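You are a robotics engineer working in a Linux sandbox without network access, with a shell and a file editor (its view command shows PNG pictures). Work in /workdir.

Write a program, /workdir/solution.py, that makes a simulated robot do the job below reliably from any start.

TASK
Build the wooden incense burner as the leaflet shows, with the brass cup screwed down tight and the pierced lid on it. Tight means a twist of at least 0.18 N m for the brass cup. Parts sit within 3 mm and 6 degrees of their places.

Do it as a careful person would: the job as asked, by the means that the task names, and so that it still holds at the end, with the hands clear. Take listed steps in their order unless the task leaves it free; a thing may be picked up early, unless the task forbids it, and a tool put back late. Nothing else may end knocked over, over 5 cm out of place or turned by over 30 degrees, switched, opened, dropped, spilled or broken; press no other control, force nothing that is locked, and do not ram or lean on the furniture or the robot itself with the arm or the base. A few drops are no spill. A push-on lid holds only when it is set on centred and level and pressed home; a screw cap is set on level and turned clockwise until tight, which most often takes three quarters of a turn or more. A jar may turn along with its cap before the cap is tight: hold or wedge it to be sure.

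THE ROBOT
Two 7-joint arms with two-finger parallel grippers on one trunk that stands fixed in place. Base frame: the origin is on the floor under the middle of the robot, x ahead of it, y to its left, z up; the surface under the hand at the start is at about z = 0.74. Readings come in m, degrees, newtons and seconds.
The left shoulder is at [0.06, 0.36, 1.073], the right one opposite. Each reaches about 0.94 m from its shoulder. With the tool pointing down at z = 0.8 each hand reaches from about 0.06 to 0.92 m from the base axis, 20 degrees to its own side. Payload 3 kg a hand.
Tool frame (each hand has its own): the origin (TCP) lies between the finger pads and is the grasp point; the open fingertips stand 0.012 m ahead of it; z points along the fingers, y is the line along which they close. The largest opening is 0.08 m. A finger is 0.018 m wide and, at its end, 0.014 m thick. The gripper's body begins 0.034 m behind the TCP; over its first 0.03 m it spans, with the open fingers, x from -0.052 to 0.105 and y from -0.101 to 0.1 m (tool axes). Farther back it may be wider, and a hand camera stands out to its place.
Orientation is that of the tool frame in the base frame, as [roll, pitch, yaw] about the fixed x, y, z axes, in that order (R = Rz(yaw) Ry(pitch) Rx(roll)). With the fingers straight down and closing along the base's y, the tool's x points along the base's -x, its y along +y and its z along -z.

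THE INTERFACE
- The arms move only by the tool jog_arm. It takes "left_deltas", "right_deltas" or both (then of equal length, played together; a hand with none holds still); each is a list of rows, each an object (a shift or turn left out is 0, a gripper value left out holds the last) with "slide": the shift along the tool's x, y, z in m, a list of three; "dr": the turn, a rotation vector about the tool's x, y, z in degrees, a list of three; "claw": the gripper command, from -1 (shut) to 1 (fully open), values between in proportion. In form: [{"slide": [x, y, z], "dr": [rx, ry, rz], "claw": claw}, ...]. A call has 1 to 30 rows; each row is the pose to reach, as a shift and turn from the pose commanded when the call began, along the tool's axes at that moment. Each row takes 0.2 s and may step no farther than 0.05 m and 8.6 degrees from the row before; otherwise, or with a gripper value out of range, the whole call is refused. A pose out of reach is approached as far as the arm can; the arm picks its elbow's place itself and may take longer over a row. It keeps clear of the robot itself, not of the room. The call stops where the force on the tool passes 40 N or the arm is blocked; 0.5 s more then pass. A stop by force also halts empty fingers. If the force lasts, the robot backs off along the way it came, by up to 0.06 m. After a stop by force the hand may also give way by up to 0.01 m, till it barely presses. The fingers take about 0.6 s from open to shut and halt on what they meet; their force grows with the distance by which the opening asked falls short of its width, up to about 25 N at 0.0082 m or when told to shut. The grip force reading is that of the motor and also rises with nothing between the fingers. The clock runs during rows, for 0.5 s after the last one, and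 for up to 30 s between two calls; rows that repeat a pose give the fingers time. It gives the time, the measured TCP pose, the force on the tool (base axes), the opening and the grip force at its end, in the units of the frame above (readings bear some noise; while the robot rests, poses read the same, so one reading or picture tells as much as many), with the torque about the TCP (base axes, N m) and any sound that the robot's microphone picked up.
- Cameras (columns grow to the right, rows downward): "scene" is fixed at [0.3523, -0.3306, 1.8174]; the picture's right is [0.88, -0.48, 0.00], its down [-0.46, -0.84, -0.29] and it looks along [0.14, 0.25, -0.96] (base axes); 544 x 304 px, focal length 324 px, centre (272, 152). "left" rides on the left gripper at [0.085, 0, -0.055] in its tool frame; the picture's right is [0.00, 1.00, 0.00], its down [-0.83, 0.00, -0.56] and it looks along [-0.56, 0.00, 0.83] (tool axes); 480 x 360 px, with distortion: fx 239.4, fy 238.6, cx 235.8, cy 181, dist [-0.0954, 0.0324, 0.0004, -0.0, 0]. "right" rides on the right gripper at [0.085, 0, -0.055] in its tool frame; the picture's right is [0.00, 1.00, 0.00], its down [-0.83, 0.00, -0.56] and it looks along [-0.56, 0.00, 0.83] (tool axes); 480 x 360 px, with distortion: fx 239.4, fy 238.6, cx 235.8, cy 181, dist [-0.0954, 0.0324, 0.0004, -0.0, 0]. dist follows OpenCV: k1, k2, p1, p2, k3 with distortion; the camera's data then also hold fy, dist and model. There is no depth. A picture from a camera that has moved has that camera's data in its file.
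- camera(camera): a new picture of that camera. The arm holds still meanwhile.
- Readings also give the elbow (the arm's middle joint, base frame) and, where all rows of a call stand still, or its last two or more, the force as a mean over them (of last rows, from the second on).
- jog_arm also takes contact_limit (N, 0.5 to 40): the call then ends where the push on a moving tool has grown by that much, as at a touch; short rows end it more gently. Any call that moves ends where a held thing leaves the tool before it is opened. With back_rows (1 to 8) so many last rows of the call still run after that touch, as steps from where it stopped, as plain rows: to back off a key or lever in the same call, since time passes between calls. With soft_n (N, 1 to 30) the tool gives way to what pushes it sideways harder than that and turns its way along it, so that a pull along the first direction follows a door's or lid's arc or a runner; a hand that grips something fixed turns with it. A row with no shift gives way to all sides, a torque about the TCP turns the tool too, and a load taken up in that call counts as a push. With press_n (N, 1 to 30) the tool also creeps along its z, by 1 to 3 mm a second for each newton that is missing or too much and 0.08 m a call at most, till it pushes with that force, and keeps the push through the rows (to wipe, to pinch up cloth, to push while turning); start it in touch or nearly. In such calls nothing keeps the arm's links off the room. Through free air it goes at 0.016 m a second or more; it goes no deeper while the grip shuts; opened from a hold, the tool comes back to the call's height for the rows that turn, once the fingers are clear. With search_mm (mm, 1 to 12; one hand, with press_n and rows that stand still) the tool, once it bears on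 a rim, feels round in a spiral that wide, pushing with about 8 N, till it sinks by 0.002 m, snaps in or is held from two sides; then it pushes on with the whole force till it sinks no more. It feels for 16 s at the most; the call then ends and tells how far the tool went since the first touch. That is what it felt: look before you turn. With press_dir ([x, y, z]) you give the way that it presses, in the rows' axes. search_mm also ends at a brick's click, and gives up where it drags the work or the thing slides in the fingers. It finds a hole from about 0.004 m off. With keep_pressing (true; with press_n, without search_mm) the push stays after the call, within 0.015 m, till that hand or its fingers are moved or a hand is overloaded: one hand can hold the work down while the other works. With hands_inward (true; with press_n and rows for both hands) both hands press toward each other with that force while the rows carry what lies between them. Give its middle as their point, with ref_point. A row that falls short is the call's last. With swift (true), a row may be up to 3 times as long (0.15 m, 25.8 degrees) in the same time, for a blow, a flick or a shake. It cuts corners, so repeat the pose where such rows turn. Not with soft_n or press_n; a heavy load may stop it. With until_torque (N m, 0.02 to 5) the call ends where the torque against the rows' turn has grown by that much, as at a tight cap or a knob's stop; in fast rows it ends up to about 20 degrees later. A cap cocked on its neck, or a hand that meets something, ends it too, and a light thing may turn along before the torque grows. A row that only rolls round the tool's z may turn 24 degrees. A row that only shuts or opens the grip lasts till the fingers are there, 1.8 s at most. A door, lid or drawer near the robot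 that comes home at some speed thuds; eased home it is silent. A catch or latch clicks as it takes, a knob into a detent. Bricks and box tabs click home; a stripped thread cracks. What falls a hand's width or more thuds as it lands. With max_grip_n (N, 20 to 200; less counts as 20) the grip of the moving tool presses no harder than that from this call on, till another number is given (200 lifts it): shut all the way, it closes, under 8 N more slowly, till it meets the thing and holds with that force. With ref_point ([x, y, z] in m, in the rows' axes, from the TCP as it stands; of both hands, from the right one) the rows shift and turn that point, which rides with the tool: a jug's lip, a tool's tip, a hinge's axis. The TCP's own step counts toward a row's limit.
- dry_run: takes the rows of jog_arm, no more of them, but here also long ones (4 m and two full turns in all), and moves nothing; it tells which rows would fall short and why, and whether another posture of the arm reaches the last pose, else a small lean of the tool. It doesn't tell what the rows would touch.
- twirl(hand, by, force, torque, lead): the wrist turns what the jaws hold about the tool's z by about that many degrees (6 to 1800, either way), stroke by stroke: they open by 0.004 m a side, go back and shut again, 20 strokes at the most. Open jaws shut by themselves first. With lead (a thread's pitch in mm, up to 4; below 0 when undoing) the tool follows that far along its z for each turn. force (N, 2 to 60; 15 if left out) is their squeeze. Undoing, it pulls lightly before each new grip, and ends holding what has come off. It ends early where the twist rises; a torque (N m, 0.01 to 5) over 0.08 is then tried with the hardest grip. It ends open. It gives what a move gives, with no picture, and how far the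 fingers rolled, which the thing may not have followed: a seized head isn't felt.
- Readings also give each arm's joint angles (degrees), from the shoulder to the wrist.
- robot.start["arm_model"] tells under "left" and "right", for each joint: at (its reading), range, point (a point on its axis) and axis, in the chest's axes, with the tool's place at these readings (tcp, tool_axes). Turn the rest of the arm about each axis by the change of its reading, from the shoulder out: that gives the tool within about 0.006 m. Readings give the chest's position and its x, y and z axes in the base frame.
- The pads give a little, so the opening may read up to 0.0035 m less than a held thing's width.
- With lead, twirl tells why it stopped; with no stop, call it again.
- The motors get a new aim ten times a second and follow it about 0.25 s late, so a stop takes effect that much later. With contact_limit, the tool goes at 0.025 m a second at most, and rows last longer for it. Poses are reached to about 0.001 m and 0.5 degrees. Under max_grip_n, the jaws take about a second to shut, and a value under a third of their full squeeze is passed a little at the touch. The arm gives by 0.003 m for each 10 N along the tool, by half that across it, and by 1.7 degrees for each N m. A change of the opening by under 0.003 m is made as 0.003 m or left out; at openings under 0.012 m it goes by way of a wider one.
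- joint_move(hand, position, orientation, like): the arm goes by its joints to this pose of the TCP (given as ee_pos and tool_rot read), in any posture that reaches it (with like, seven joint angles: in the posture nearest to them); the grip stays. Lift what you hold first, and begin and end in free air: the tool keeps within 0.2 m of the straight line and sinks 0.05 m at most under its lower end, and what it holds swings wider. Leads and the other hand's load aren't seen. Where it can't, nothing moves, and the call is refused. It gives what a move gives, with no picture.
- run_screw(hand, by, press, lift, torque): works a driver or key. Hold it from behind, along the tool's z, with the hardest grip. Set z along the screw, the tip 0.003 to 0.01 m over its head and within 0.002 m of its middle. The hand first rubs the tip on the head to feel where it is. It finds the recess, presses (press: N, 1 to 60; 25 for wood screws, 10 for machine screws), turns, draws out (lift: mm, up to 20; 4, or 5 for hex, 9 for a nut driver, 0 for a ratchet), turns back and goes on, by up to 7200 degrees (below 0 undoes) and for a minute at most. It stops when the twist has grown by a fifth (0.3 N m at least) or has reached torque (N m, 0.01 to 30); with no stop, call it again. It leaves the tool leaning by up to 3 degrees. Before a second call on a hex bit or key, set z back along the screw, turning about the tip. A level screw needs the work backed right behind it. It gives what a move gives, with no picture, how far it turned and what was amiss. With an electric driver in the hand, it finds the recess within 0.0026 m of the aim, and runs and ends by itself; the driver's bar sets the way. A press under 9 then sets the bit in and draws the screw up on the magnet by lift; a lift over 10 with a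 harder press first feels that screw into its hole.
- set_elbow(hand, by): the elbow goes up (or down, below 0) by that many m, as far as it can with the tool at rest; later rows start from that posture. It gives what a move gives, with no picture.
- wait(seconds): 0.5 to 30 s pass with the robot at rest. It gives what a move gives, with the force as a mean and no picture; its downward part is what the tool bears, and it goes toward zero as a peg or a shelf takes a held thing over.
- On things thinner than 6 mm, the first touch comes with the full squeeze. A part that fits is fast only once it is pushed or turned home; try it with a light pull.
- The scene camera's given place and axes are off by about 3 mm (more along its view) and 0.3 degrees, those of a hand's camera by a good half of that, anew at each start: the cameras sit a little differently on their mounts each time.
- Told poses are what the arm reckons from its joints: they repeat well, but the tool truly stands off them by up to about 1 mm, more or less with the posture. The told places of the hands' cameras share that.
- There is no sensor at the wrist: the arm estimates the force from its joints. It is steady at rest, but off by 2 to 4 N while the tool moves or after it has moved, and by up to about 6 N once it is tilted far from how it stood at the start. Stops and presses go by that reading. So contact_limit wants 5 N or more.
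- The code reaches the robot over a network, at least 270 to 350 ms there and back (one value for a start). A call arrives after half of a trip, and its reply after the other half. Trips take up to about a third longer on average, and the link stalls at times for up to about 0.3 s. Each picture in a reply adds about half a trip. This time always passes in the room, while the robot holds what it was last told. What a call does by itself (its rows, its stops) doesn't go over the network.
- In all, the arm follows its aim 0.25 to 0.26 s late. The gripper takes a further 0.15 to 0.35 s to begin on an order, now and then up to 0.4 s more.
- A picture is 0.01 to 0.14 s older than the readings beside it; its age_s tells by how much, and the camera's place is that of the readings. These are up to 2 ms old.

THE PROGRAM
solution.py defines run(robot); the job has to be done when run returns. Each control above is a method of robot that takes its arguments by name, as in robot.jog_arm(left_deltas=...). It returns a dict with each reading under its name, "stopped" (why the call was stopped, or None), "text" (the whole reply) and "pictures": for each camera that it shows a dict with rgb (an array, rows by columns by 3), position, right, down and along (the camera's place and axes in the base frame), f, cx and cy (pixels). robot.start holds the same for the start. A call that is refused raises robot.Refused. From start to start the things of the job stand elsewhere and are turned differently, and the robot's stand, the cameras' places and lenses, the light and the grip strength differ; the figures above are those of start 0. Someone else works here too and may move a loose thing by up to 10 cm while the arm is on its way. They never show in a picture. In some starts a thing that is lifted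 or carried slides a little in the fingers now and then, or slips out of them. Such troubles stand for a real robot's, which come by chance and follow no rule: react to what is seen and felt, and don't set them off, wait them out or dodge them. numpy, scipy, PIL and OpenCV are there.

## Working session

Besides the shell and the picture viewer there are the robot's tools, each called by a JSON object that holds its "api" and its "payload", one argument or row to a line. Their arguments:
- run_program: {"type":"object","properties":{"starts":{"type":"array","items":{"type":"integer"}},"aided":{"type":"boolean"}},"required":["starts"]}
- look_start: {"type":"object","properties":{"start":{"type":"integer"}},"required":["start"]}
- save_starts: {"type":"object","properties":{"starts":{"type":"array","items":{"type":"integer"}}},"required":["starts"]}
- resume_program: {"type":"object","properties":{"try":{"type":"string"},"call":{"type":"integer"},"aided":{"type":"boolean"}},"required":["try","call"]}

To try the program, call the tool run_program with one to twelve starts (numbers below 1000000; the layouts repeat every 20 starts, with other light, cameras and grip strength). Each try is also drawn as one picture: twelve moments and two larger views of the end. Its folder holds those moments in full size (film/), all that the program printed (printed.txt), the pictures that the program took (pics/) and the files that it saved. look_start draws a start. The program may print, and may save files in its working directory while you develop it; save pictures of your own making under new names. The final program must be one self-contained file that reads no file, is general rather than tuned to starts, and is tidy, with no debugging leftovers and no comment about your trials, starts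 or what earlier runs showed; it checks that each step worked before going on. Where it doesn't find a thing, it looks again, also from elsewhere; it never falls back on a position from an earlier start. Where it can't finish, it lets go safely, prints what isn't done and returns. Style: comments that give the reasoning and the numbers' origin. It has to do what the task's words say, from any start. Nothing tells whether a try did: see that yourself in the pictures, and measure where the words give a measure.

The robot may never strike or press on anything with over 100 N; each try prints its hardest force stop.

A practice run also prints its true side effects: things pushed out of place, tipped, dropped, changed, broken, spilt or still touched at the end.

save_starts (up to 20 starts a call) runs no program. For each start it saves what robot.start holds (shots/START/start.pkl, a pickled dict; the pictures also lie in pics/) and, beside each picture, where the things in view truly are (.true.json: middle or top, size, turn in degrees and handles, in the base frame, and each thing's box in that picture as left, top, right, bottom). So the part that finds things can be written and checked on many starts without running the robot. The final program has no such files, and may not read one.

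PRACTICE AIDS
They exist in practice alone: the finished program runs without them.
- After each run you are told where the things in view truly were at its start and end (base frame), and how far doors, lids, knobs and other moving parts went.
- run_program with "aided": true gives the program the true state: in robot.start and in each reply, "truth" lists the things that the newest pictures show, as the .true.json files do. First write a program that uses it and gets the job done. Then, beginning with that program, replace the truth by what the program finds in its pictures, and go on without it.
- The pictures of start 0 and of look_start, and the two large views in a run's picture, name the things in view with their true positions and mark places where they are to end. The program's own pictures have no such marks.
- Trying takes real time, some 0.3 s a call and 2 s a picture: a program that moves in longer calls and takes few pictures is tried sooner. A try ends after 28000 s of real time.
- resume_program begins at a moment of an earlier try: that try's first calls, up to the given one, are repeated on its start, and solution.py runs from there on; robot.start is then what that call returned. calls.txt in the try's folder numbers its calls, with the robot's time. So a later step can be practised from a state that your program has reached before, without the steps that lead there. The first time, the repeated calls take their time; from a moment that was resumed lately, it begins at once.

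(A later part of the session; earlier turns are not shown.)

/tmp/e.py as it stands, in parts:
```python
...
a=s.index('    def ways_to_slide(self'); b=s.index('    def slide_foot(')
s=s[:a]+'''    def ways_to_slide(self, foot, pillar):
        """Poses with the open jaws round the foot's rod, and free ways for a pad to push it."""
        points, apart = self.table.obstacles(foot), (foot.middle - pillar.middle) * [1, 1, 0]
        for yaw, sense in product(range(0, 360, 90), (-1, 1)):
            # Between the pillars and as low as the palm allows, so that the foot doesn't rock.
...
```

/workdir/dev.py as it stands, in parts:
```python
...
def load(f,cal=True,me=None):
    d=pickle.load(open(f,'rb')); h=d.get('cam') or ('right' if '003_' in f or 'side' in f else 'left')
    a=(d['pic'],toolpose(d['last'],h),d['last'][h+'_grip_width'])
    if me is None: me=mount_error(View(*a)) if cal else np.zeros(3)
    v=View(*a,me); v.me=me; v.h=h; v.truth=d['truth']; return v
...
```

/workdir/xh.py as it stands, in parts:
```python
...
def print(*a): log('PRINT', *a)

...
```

View /workdir/v/a.png

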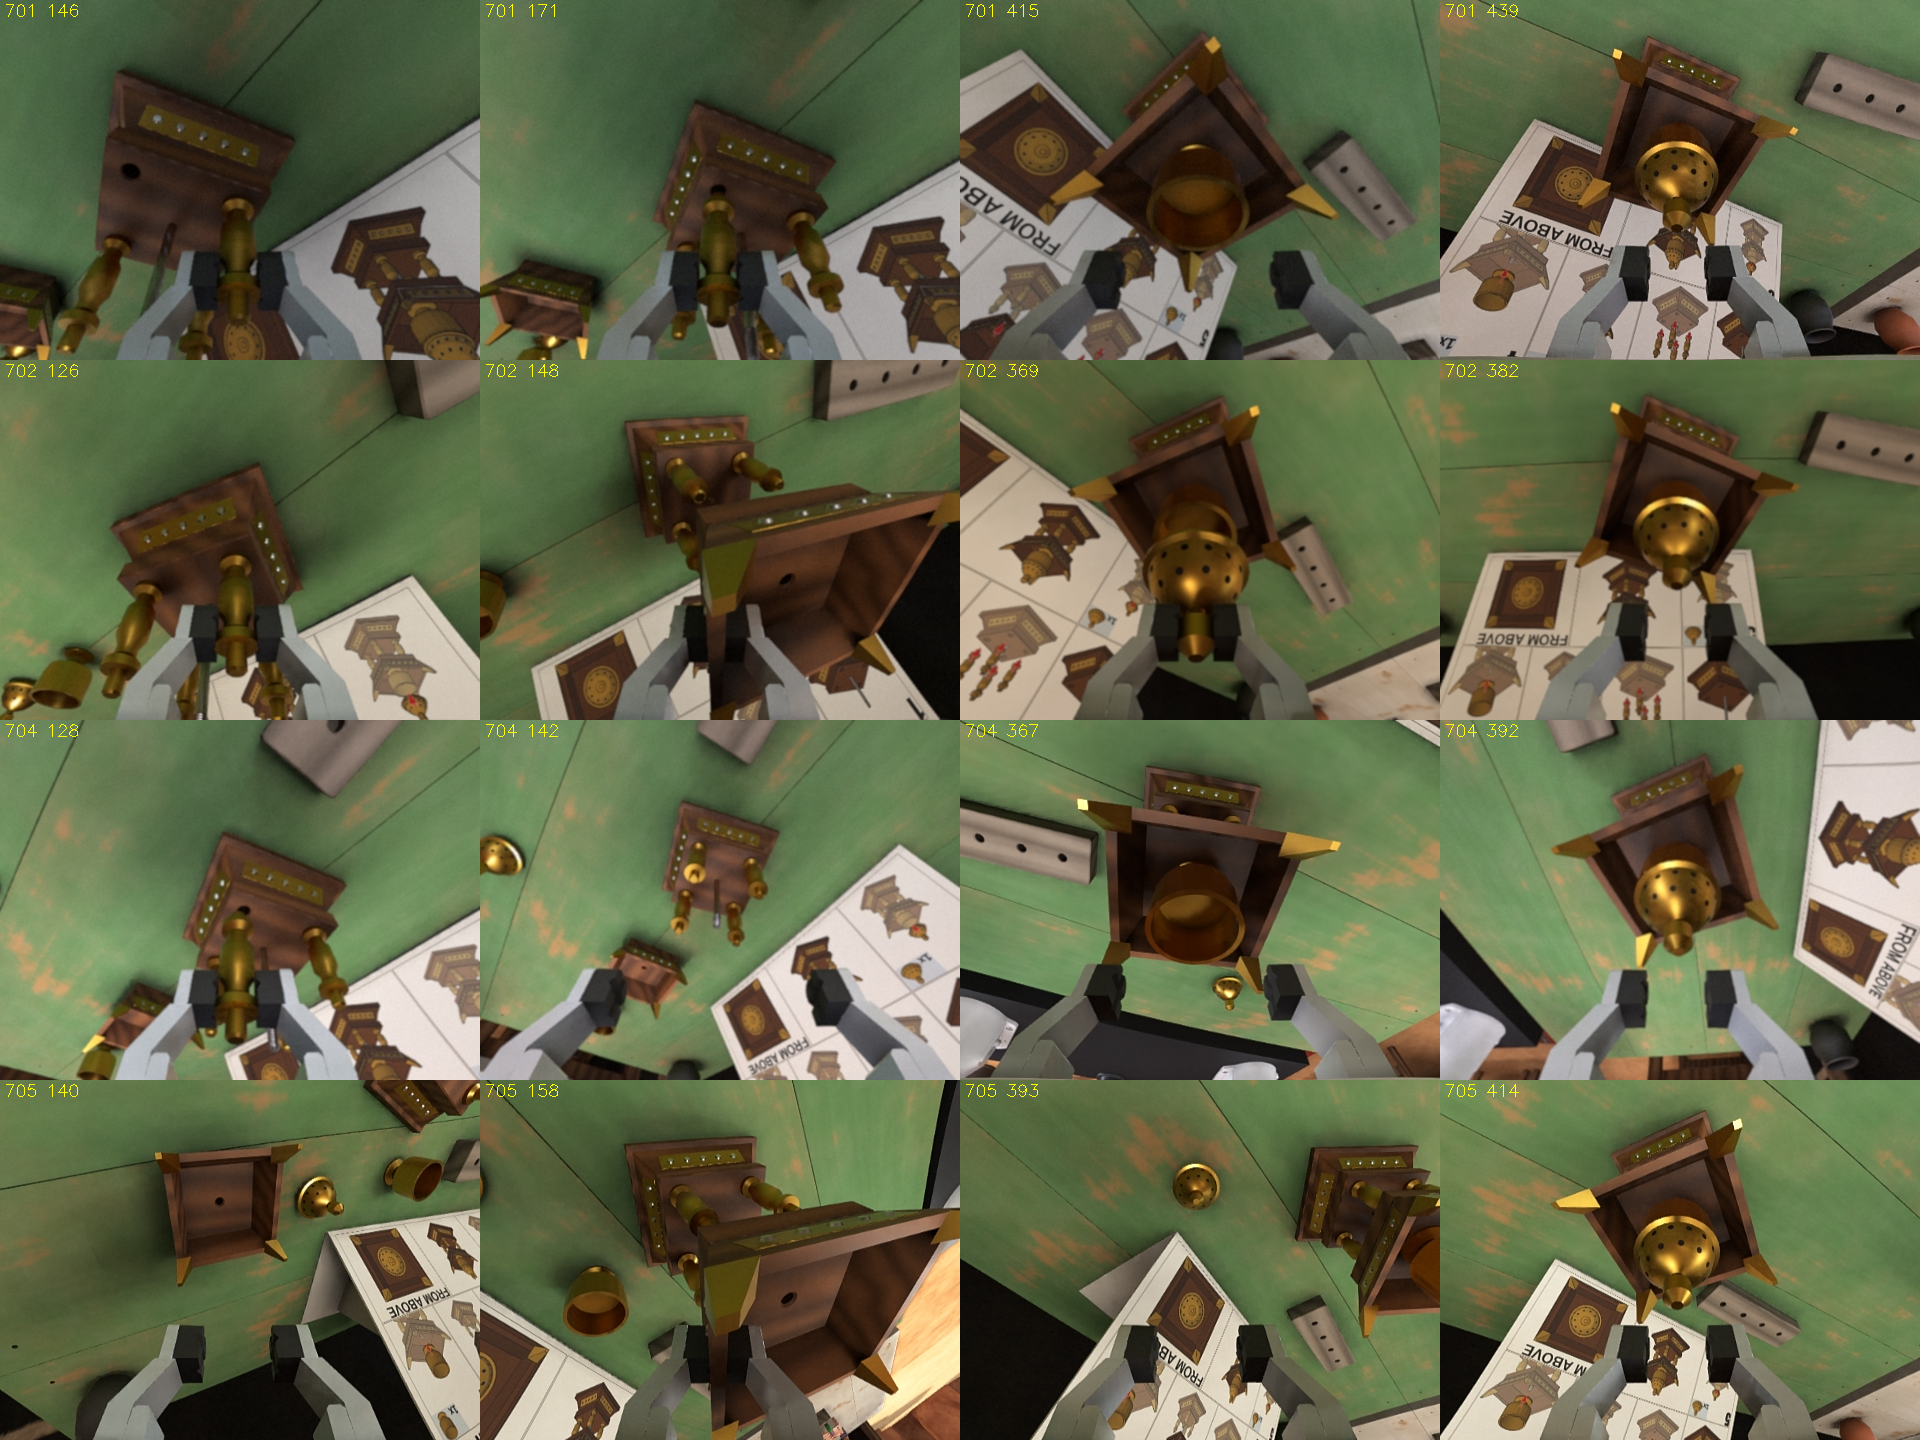

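View /workdir/runs/102_start704/film.png

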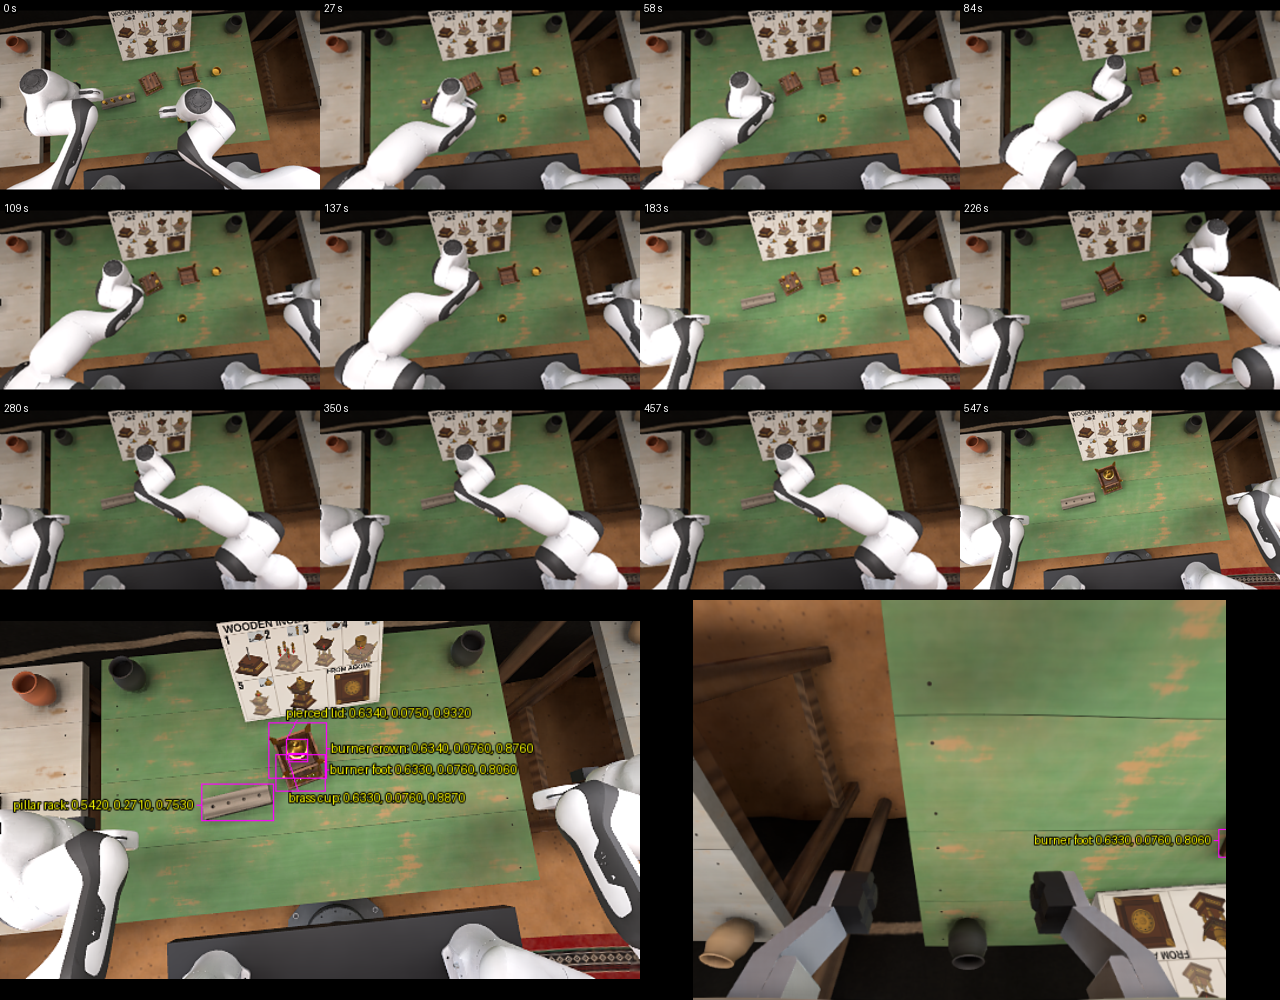

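{"api": "run_program", "payload": {
  "starts": [810,811,812,813,814,815,816,817,818,819]
}}

```text
start 810: the program ran to its end; ended at 788 s after 442 calls; force stops 0; side effects: none; picture: runs/103_start810/film.png
truly, at the start (base frame, m): burner foot middle [0.519, -0.16, 0.806], turned -48.0 degrees; brass pillar middle [0.594, 0.19, 0.791], turned -82.0 degrees; brass pillar middle [0.6, 0.144, 0.791], turned -82.0 degrees; brass pillar middle [0.606, 0.098, 0.791], turned -82.0 degrees; brass pillar middle [0.613, 0.053, 0.791], turned -82.0 degrees; burner crown middle [0.452, 0.139, 0.77], turned 57.0 degrees; pierced lid middle [0.777, -0.317, 0.766], turned 156.0 degrees; brass cup middle [0.399, -0.318, 0.766], turned -20.0 degrees; pillar rack middle [0.603, 0.121, 0.753], turned -82.0 degrees; leaflet middle [0.836, -0.022, 0.873], turned -84.0 degrees
truly, at the end (base frame, m): burner foot middle [0.521, -0.154, 0.806], turned -60.0 degrees; brass pillar middle [0.53, -0.116, 0.821], turned 69.0 degrees; brass pillar middle [0.482, -0.144, 0.821], turned 133.0 degrees; brass pillar middle [0.559, -0.165, 0.821], turned -87.0 degrees; brass pillar middle [0.511, -0.193, 0.821], turned -135.0 degrees; burner crown middle [0.52, -0.154, 0.876], turned 31.0 degrees; pierced lid middle [0.521, -0.154, 0.932], turned 144.0 degrees; brass cup middle [0.521, -0.154, 0.887], turned -27.0 degrees
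Setback: the part slipped out of the fingers.
Setback: the part slipped out of the fingers.
The incense burner is built.

start 811: the program ran to its end; ended at 564 s after 359 calls; force stops 0; side effects: none; picture: runs/103_start811/film.png
truly, at the start (base frame, m): burner foot middle [0.64, 0.052, 0.806], turned -43.0 degrees; brass pillar middle [0.714, 0.331, 0.791], turned -86.0 degrees; brass pillar middle [0.718, 0.285, 0.791], turned -86.0 degrees; brass pillar middle [0.722, 0.239, 0.791], turned -86.0 degrees; brass pillar middle [0.725, 0.193, 0.791], turned -86.0 degrees; burner crown middle [0.574, -0.131, 0.77], turned -102.0 degrees; pierced lid middle [0.799, -0.399, 0.766], turned -174.0 degrees; brass cup middle [0.648, -0.272, 0.766], turned -17.0 degrees; pillar rack middle [0.72, 0.262, 0.753], turned -86.0 degrees
truly, at the end (base frame, m): burner foot middle [0.645, 0.052, 0.806], turned -63.0 degrees; brass pillar middle [0.607, 0.064, 0.821], turned -95.0 degrees; brass pillar middle [0.657, 0.089, 0.821], turned -141.0 degrees; brass pillar middle [0.632, 0.015, 0.821], turned -141.0 degrees; burner crown middle [0.645, 0.052, 0.876], turned -64.0 degrees; pierced lid middle [0.645, 0.052, 0.932], turned 162.0 degrees; brass cup middle [0.645, 0.052, 0.887], turned -20.0 degrees
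The incense burner is built.

start 812: the program ran to its end; ended at 563 s after 350 calls; force stops 0; side effects: none; picture: runs/103_start812/film.png
truly, at the start (base frame, m): burner foot middle [0.531, 0.079, 0.806], turned 76.0 degrees; brass pillar middle [0.629, 0.347, 0.791], turned -64.0 degrees; brass pillar middle [0.649, 0.306, 0.791], turned -64.0 degrees; brass pillar middle [0.669, 0.264, 0.791], turned -64.0 degrees; brass pillar middle [0.69, 0.223, 0.791], turned -64.0 degrees; burner crown middle [0.53, -0.191, 0.77], turned 127.0 degrees; pierced lid middle [0.659, -0.163, 0.766], turned 169.0 degrees; brass cup middle [0.565, -0.042, 0.766], turned -89.0 degrees; pillar rack middle [0.659, 0.285, 0.753], turned -64.0 degrees; leaflet middle [0.86, 0.151, 0.873], turned -87.0 degrees
truly, at the end (base frame, m): burner foot middle [0.533, 0.082, 0.806], turned 60.0 degrees; brass pillar middle [0.523, 0.12, 0.821], turned -107.0 degrees; brass pillar middle [0.495, 0.072, 0.821], turned -63.0 degrees; brass pillar middle [0.572, 0.092, 0.821], turned -148.0 degrees; brass pillar middle [0.543, 0.044, 0.821], turned -153.0 degrees; burner crown middle [0.534, 0.082, 0.876], turned 149.0 degrees; pierced lid middle [0.534, 0.083, 0.932], turned 173.0 degrees; brass cup middle [0.533, 0.082, 0.887], turned -171.0 degrees; pillar rack middle [0.659, 0.285, 0.753], turned -64.0 degrees
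The incense burner is built.

start 813: the program ran to its end; ended at 585 s after 352 calls; force stops 0; side effects: none; picture: runs/103_start813/film.png
truly, at the start (base frame, m): burner foot middle [0.626, -0.01, 0.806], turned 71.0 degrees; brass pillar middle [0.431, 0.301, 0.791], turned -93.0 degrees; brass pillar middle [0.429, 0.255, 0.791], turned -93.0 degrees; brass pillar middle [0.427, 0.209, 0.791], turned -93.0 degrees; brass pillar middle [0.424, 0.163, 0.791], turned -93.0 degrees; burner crown middle [0.352, -0.086, 0.77], turned 108.0 degrees; pierced lid middle [0.504, -0.255, 0.766], turned -55.0 degrees; brass cup middle [0.285, -0.298, 0.766], turned -46.0 degrees; leaflet middle [0.824, -0.039, 0.873], turned -91.0 degrees; pillar rack middle [0.428, 0.232, 0.753], turned -93.0 degrees
truly, at the end (base frame, m): burner foot middle [0.629, -0.009, 0.806], turned 68.0 degrees; brass pillar middle [0.614, 0.027, 0.821], turned -99.0 degrees; brass pillar middle [0.592, -0.025, 0.821], turned -54.0 degrees; brass pillar middle [0.644, -0.046, 0.821], turned -147.0 degrees; brass pillar middle [0.665, 0.006, 0.821], turned -81.0 degrees; burner crown middle [0.629, -0.01, 0.876], turned -23.0 degrees; pierced lid middle [0.628, -0.009, 0.932], turned -79.0 degrees; brass cup middle [0.629, -0.009, 0.887], turned -13.0 degrees; pillar rack middle [0.428, 0.232, 0.753], turned -93.0 degrees
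The incense burner is built.

start 814: the program ran to its end; ended at 554 s after 347 calls; force stops 0; side effects: none; picture: runs/103_start814/film.png
truly, at the start (base frame, m): burner foot middle [0.618, 0.014, 0.806], turned -13.0 degrees; brass pillar middle [0.633, 0.323, 0.791], turned -103.0 degrees; brass pillar middle [0.622, 0.279, 0.791], turned -103.0 degrees; brass pillar middle [0.611, 0.234, 0.791], turned -103.0 degrees; brass pillar middle [0.601, 0.189, 0.791], turned -103.0 degrees; burner crown middle [0.63, -0.197, 0.77], turned -117.0 degrees; pierced lid middle [0.622, -0.329, 0.766], turned 6.0 degrees; brass cup middle [0.611, -0.415, 0.766], turned 11.0 degrees; pillar rack middle [0.617, 0.256, 0.753], turned -103.0 degrees; leaflet middle [0.902, -0.094, 0.873], turned -96.0 degrees
truly, at the end (base frame, m): burner foot middle [0.619, 0.02, 0.806], turned -18.0 degrees; brass pillar middle [0.602, 0.056, 0.821], turned -96.0 degrees; brass pillar middle [0.584, 0.003, 0.821], turned -48.0 degrees; brass pillar middle [0.654, 0.039, 0.821], turned -140.0 degrees; brass pillar middle [0.637, -0.015, 0.821], turned -134.0 degrees; burner crown middle [0.619, 0.021, 0.876], turned -109.0 degrees; pierced lid middle [0.619, 0.021, 0.932], turned -18.0 degrees; brass cup middle [0.619, 0.02, 0.887], turned 16.0 degrees; pillar rack middle [0.616, 0.256, 0.753], turned -104.0 degrees
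The incense burner is built.

start 815: the program ran to its end; ended at 618 s after 377 calls; force stops 0; side effects: none; picture: runs/103_start815/film.png
truly, at the start (base frame, m): burner foot middle [0.662, -0.049, 0.806], turned 155.0 degrees; brass pillar middle [0.439, 0.163, 0.791], turned -65.0 degrees; brass pillar middle [0.458, 0.121, 0.791], turned -65.0 degrees; brass pillar middle [0.477, 0.08, 0.791], turned -65.0 degrees; brass pillar middle [0.496, 0.038, 0.791], turned -65.0 degrees; burner crown middle [0.649, -0.247, 0.77], turned -103.0 degrees; pierced lid middle [0.522, -0.407, 0.766], turned -146.0 degrees; brass cup middle [0.672, -0.413, 0.766], turned -67.0 degrees; pillar rack middle [0.467, 0.101, 0.753], turned -65.0 degrees; leaflet middle [0.877, -0.139, 0.873], turned -92.0 degrees
truly, at the end (base frame, m): burner foot middle [0.673, -0.044, 0.806], turned 148.0 degrees; brass pillar middle [0.635, -0.052, 0.821], turned -95.0 degrees; brass pillar middle [0.683, -0.082, 0.821], turned -81.0 degrees; brass pillar middle [0.665, -0.005, 0.821], turned -45.0 degrees; brass pillar middle [0.712, -0.035, 0.821], turned -92.0 degrees; burner crown middle [0.674, -0.044, 0.876], turned -122.0 degrees; pierced lid middle [0.673, -0.043, 0.932], turned -172.0 degrees; brass cup middle [0.673, -0.044, 0.887], turned -71.0 degrees
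Setback: the pillar has slid in the fingers.
The incense burner is built.

start 816: the program ran to its end; ended at 533 s after 333 calls; force stops 0; side effects: none; picture: runs/103_start816/film.png
truly, at the start (base frame, m): burner foot middle [0.505, 0.09, 0.806], turned -174.0 degrees; brass pillar middle [0.576, 0.355, 0.791], turned -72.0 degrees; brass pillar middle [0.59, 0.311, 0.791], turned -72.0 degrees; brass pillar middle [0.604, 0.267, 0.791], turned -72.0 degrees; brass pillar middle [0.619, 0.223, 0.791], turned -72.0 degrees; burner crown middle [0.39, -0.187, 0.77], turned 70.0 degrees; pierced lid middle [0.543, -0.246, 0.766], turned -97.0 degrees; brass cup middle [0.675, -0.244, 0.766], turned -13.0 degrees; pillar rack middle [0.597, 0.289, 0.753], turned -72.0 degrees; leaflet middle [0.84, 0.084, 0.873], turned -88.0 degrees
truly, at the end (base frame, m): burner foot middle [0.507, 0.093, 0.806], turned -177.0 degrees; brass pillar middle [0.478, 0.12, 0.821], turned -75.0 degrees; brass pillar middle [0.48, 0.064, 0.821], turned -165.0 degrees; brass pillar middle [0.534, 0.123, 0.821], turned -119.0 degrees; brass pillar middle [0.536, 0.067, 0.821], turned -119.0 degrees; burner crown middle [0.507, 0.094, 0.876], turned -177.0 degrees; pierced lid middle [0.507, 0.094, 0.932], turned -109.0 degrees; brass cup middle [0.507, 0.093, 0.887], turned -5.0 degrees; pillar rack middle [0.597, 0.289, 0.753], turned -72.0 degrees
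The incense burner is built.

start 817: the program ran to its end; ended at 588 s after 375 calls; force stops 0; side effects: none; picture: runs/103_start817/film.png
truly, at the start (base frame, m): burner foot middle [0.461, 0.072, 0.806], turned 98.0 degrees; brass pillar middle [0.477, 0.343, 0.791], turned -113.0 degrees; brass pillar middle [0.459, 0.301, 0.791], turned -113.0 degrees; brass pillar middle [0.441, 0.259, 0.791], turned -113.0 degrees; brass pillar middle [0.423, 0.216, 0.791], turned -113.0 degrees; burner crown middle [0.379, -0.212, 0.77], turned 172.0 degrees; pierced lid middle [0.516, -0.377, 0.766], turned 14.0 degrees; brass cup middle [0.532, -0.173, 0.766], turned -162.0 degrees; pillar rack middle [0.45, 0.28, 0.753], turned -113.0 degrees; leaflet middle [0.708, 0.073, 0.873], turned -94.0 degrees
truly, at the end (base frame, m): burner foot middle [0.456, 0.076, 0.806], turned 81.0 degrees; brass pillar middle [0.432, 0.108, 0.821], turned 167.0 degrees; brass pillar middle [0.424, 0.053, 0.821], turned -177.0 degrees; brass pillar middle [0.488, 0.1, 0.821], turned -132.0 degrees; brass pillar middle [0.48, 0.045, 0.821], turned -138.0 degrees; burner crown middle [0.456, 0.077, 0.876], turned -98.0 degrees; pierced lid middle [0.455, 0.077, 0.932], turned -2.0 degrees; brass cup middle [0.456, 0.076, 0.887], turned -172.0 degrees; pillar rack middle [0.45, 0.28, 0.753], turned -113.0 degrees
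The incense burner is built.

start 818: the program ran to its end; ended at 525 s after 328 calls; force stops 0; side effects: none; picture: runs/103_start818/film.png
truly, at the start (base frame, m): burner foot middle [0.406, 0.093, 0.806], turned -2.0 degrees; brass pillar middle [0.436, 0.354, 0.791], turned -78.0 degrees; brass pillar middle [0.446, 0.309, 0.791], turned -78.0 degrees; brass pillar middle [0.455, 0.264, 0.791], turned -78.0 degrees; brass pillar middle [0.465, 0.219, 0.791], turned -78.0 degrees; burner crown middle [0.341, -0.087, 0.77], turned -161.0 degrees; pierced lid middle [0.545, -0.252, 0.766], turned -105.0 degrees; brass cup middle [0.595, -0.003, 0.766], turned 48.0 degrees; pillar rack middle [0.451, 0.287, 0.753], turned -78.0 degrees; leaflet middle [0.81, 0.075, 0.873], turned -91.0 degrees
truly, at the end (base frame, m): burner foot middle [0.408, 0.097, 0.806], turned -9.0 degrees; brass pillar middle [0.385, 0.129, 0.821], turned -86.0 degrees; brass pillar middle [0.377, 0.074, 0.821], turned -28.0 degrees; brass pillar middle [0.432, 0.065, 0.821], turned -133.0 degrees; burner crown middle [0.408, 0.097, 0.876], turned -99.0 degrees; pierced lid middle [0.409, 0.098, 0.932], turned -149.0 degrees; brass cup middle [0.408, 0.097, 0.887], turned 17.0 degrees; pillar rack middle [0.451, 0.287, 0.753], turned -78.0 degrees
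The incense burner is built.

start 819: the program ran to its end; ended at 625 s after 374 calls; force stops 0; side effects: none; picture: runs/103_start819/film.png
truly, at the start (base frame, m): burner foot middle [0.616, -0.179, 0.806], turned -78.0 degrees; brass pillar middle [0.54, 0.184, 0.791], turned -68.0 degrees; brass pillar middle [0.558, 0.142, 0.791], turned -68.0 degrees; brass pillar middle [0.575, 0.099, 0.791], turned -68.0 degrees; brass pillar middle [0.592, 0.057, 0.791], turned -68.0 degrees; burner crown middle [0.434, -0.223, 0.77], turned 46.0 degrees; pierced lid middle [0.728, -0.38, 0.766], turned 21.0 degrees; brass cup middle [0.605, -0.299, 0.766], turned 120.0 degrees; pillar rack middle [0.566, 0.121, 0.753], turned -68.0 degrees; leaflet middle [0.858, -0.105, 0.873], turned -86.0 degrees
truly, at the end (base frame, m): burner foot middle [0.615, -0.175, 0.806], turned -90.0 degrees; brass pillar middle [0.587, -0.203, 0.821], turned -108.0 degrees; brass pillar middle [0.587, -0.147, 0.821], turned -103.0 degrees; brass pillar middle [0.643, -0.203, 0.821], turned -148.0 degrees; brass pillar middle [0.643, -0.147, 0.821], turned -103.0 degrees; burner crown middle [0.615, -0.175, 0.876], turned 0.0 degrees; pierced lid middle [0.615, -0.175, 0.932], turned -25.0 degrees; brass cup middle [0.615, -0.175, 0.887], turned 9.0 degrees
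Setback: the part slipped out of the fingers.
The incense burner is built.
```

```bash
cd /workdir; sed -n '300,304p' runs/103_start816/calls.txt | cut -c1-300; python - <<'E'
import cv2,glob,json,numpy as np
def tcp(f):
    j=json.load(open(f[:-3]+'json')); r,d,a=(np.array(j[k]) for k in ('right','down','along'))
    s,c=np.sin(np.radians(34)),np.cos(np.radians(34)); R=np.stack([r,d,a],1)@np.array([[0,1,0],[-c,0,-s],[-s,0,c]])
    return np.array(j['position'])-R@[.085,0,-.055]
ims=[]
for run,foot in (('102_start701',(.652,.058)),('102_start702',(.642,.001)),('102_start705',(.52,.033)),('103_start811',(.64,.052)),('103_start818',(.406,.093)),('102_start704',(.627,.072))):
    fs=[f for f in sorted(glob.glob(f'runs/{run}/pics/*.png')) if 'scene' not in f and 110<int(f.split('/')[-1][:3])<190]
    c=[f for f in fs if abs(np.hypot(*(tcp(f)[:2]-foot))-.04)<.03 and abs(tcp(f)[2]-.967)<.008]
    print(run,[f[-13:] for f in c]); f=c[0]
    im=cv2.resize(cv2.imread(f),(640,480)); cv2.putText(im,run[-3:]+' '+f.split('/')[-1][:3],(4,16),0,.55,(0,255,255),1); ims.append(im)
cv2.imwrite('v/a.png',np.vstack([np.hstack(ims[:3]),np.hstack(ims[3:])]))
E
grep -n -i "left the\|stopp" runs/103_start810/calls.txt runs/103_start819/calls.txt | grep -i "left the" | cut -c1-250
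```

```text
300 479.7 s jog_arm
301 480.7 s jog_arm
302 481.8 s jog_arm
303 482.8 s jog_arm
304 483.8 s jog_arm
102_start701 ['/180_left.png']
102_start702 ['/133_left.png']
102_start705 ['/133_left.png']
103_start811 ['/139_left.png']
103_start818 ['/125_left.png']
102_start704 ['/142_left.png']
```

View /workdir/v/a.png

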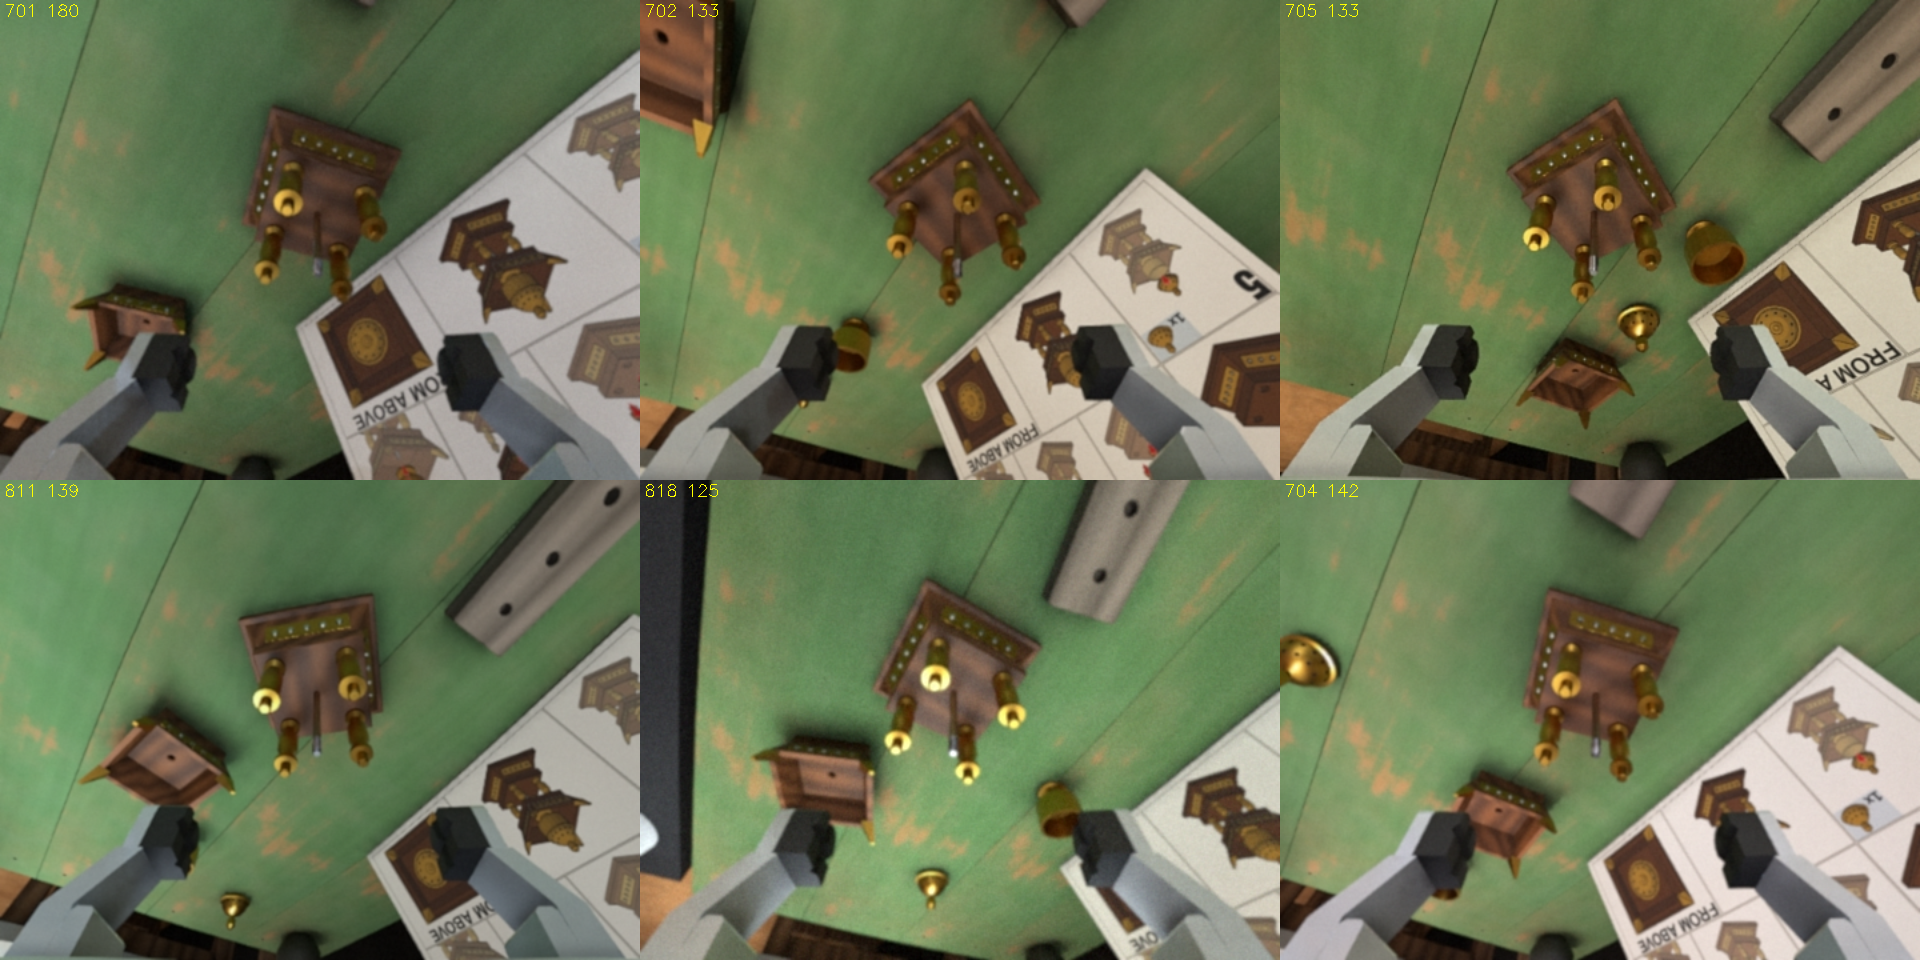

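```bash
cd /workdir && md5sum solution.py runs/103_start819/solution.py runs/102_start700/solution.py; awk 'length>100' solution.py; grep -n -i -E "log\(|#DEV|truth|open\(|pickle|trial|start [0-9]|earlier run" solution.py; sed -n 1,32p solution.py; python - <<'E'
import cv2,glob,numpy as np
ims=[]
for run,hi in (('103_start810',250),('103_start819',200)):
    fs=[f for f in sorted(glob.glob(f'runs/{run}/pics/*.png')) if 'scene' not in f and 0<int(f.split('/')[-1][:3])<hi]
    fs=[fs[int(i)] for i in np.linspace(0,len(fs)-1,32)]
    for f in fs:
        im=cv2.resize(cv2.imread(f),(240,180),interpolation=cv2.INTER_AREA); cv2.putText(im,run[-3:]+' '+f.split('/')[-1][:3],(4,14),0,.45,(0,255,255),1); ims.append(im)
cv2.imwrite('v/a.png',np.vstack([np.hstack(ims[i:i+8]) for i in range(0,64,8)]))
E
```

```text
7b0d7f8fe7efef6f201ead1e81aa20f2  solution.py
7b0d7f8fe7efef6f201ead1e81aa20f2  runs/103_start819/solution.py
7b0d7f8fe7efef6f201ead1e81aa20f2  runs/102_start700/solution.py
"""Builds the wooden incense burner: four pillars, the crown, the screwed cup, the lid.

Every part is found by fitting the edges of a small 3-D model to a picture from a hand's
camera.  Just before two parts are joined, the held part and the burner are measured in
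one and the same picture, so that errors of the arm and of the camera's mount drop out.
Each step is checked by sight; one that went wrong is begun again from what is then seen,
and a part that has fallen is sought, picked up and stood upright first.

Lengths are in metres and angles in degrees unless a name or comment says otherwise.
"""
from collections import namedtuple
from contextlib import suppress
from functools import cached_property, partial
from itertools import product

import cv2
import numpy as np
from scipy.ndimage import binary_fill_holes
from scipy.spatial import KDTree
from scipy.spatial.transform import Rotation

MM = 0.001
TABLE_Z = 0.74       # as the task gives it
UP = np.array([0.0, 0.0, 1.0])


# ---------------------------------------------------------------- poses

def turn(axis, angle):
    return Rotation.from_rotvec(unit(axis) * angle, degrees=True).as_matrix()
```

View /workdir/v/a.png

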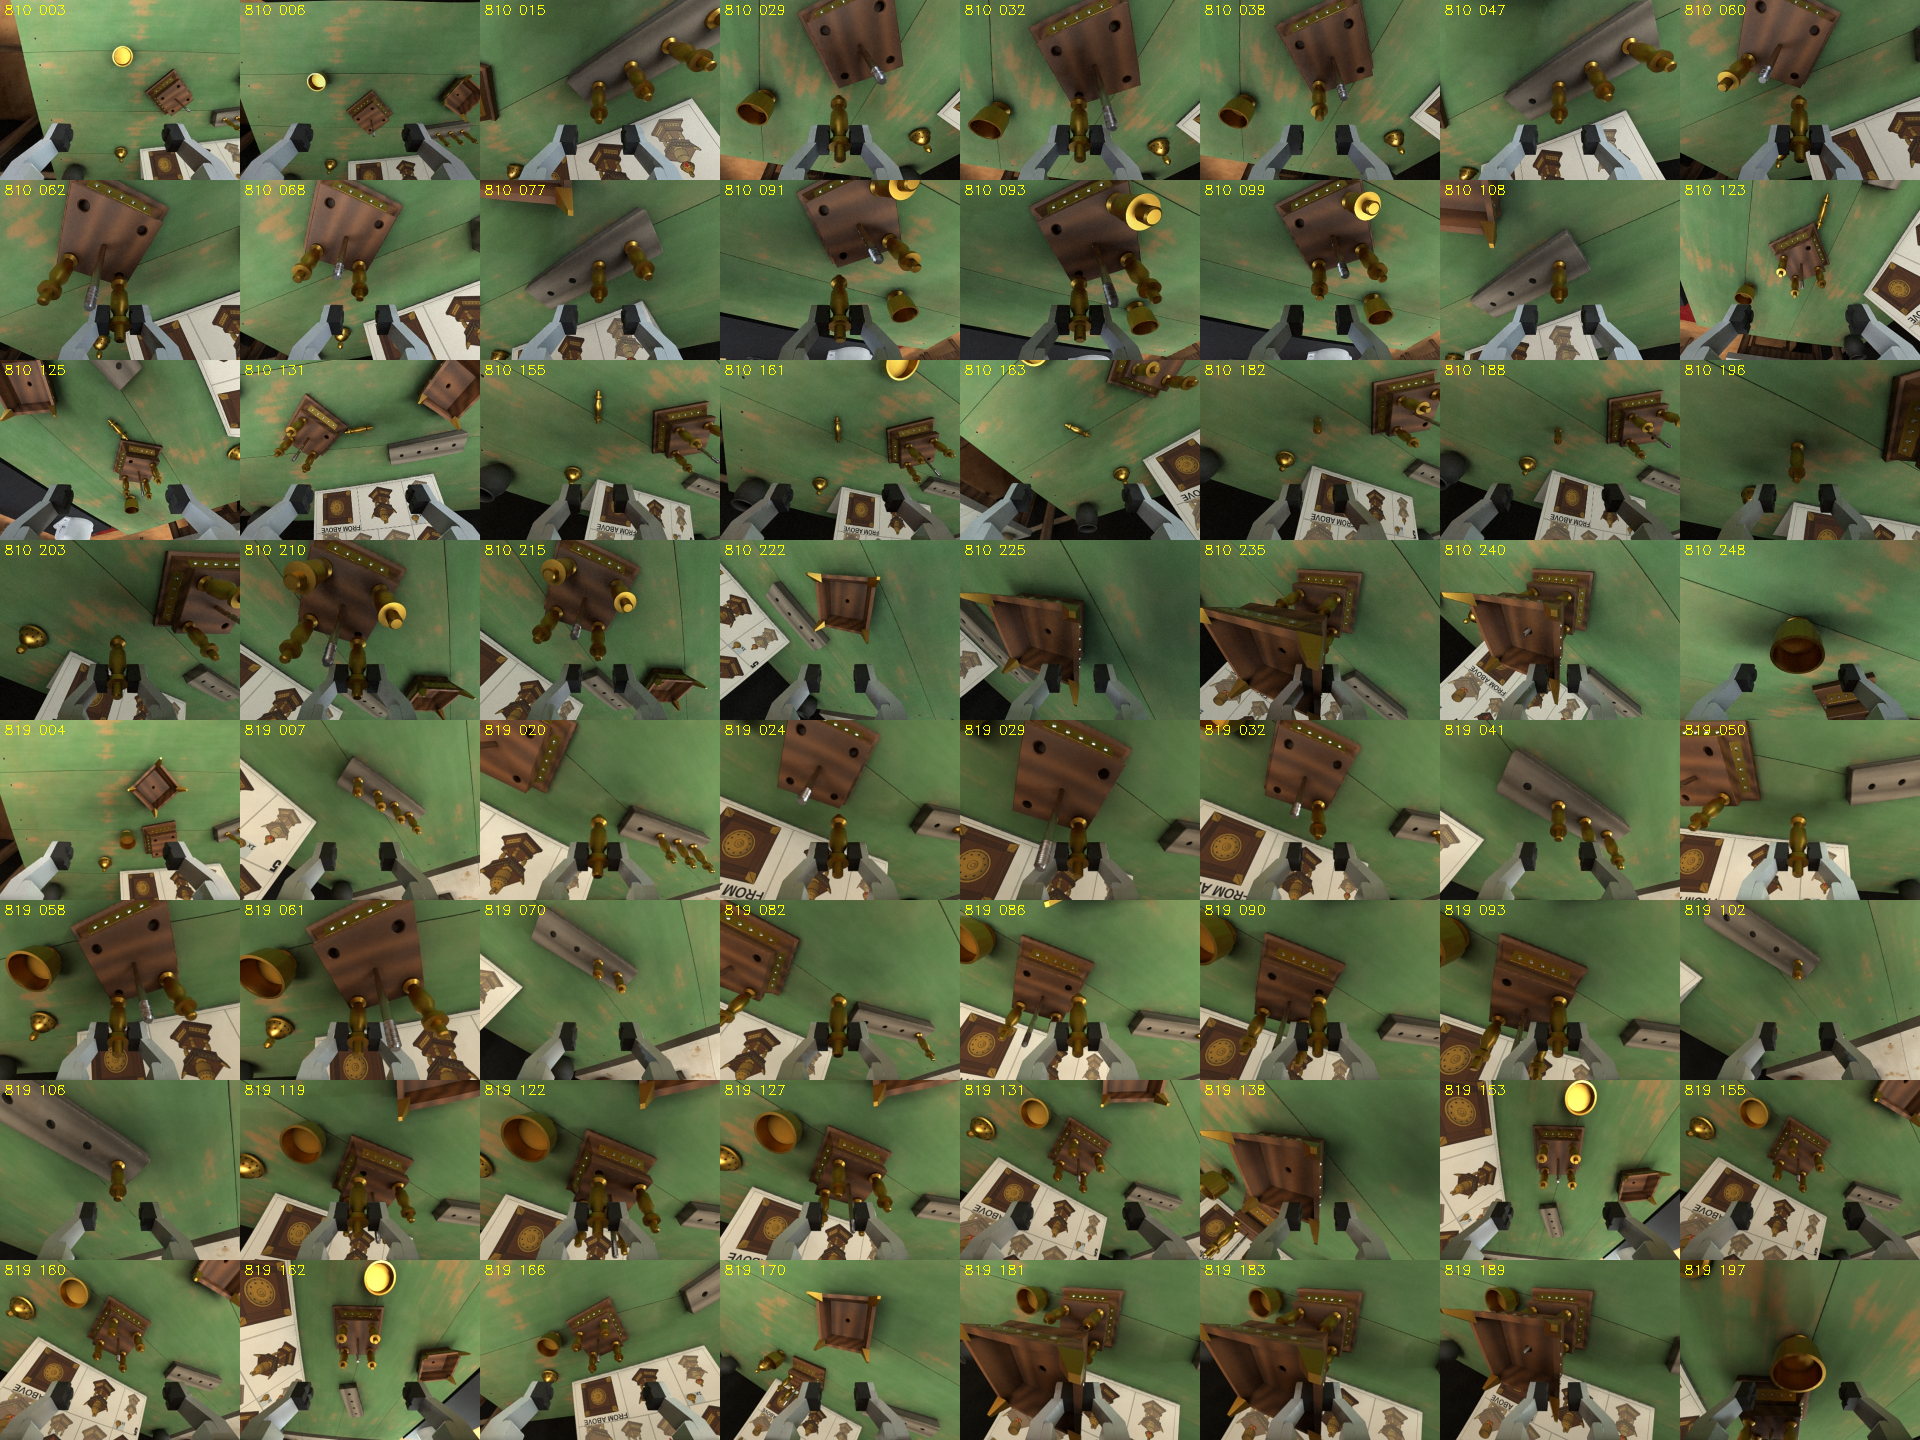

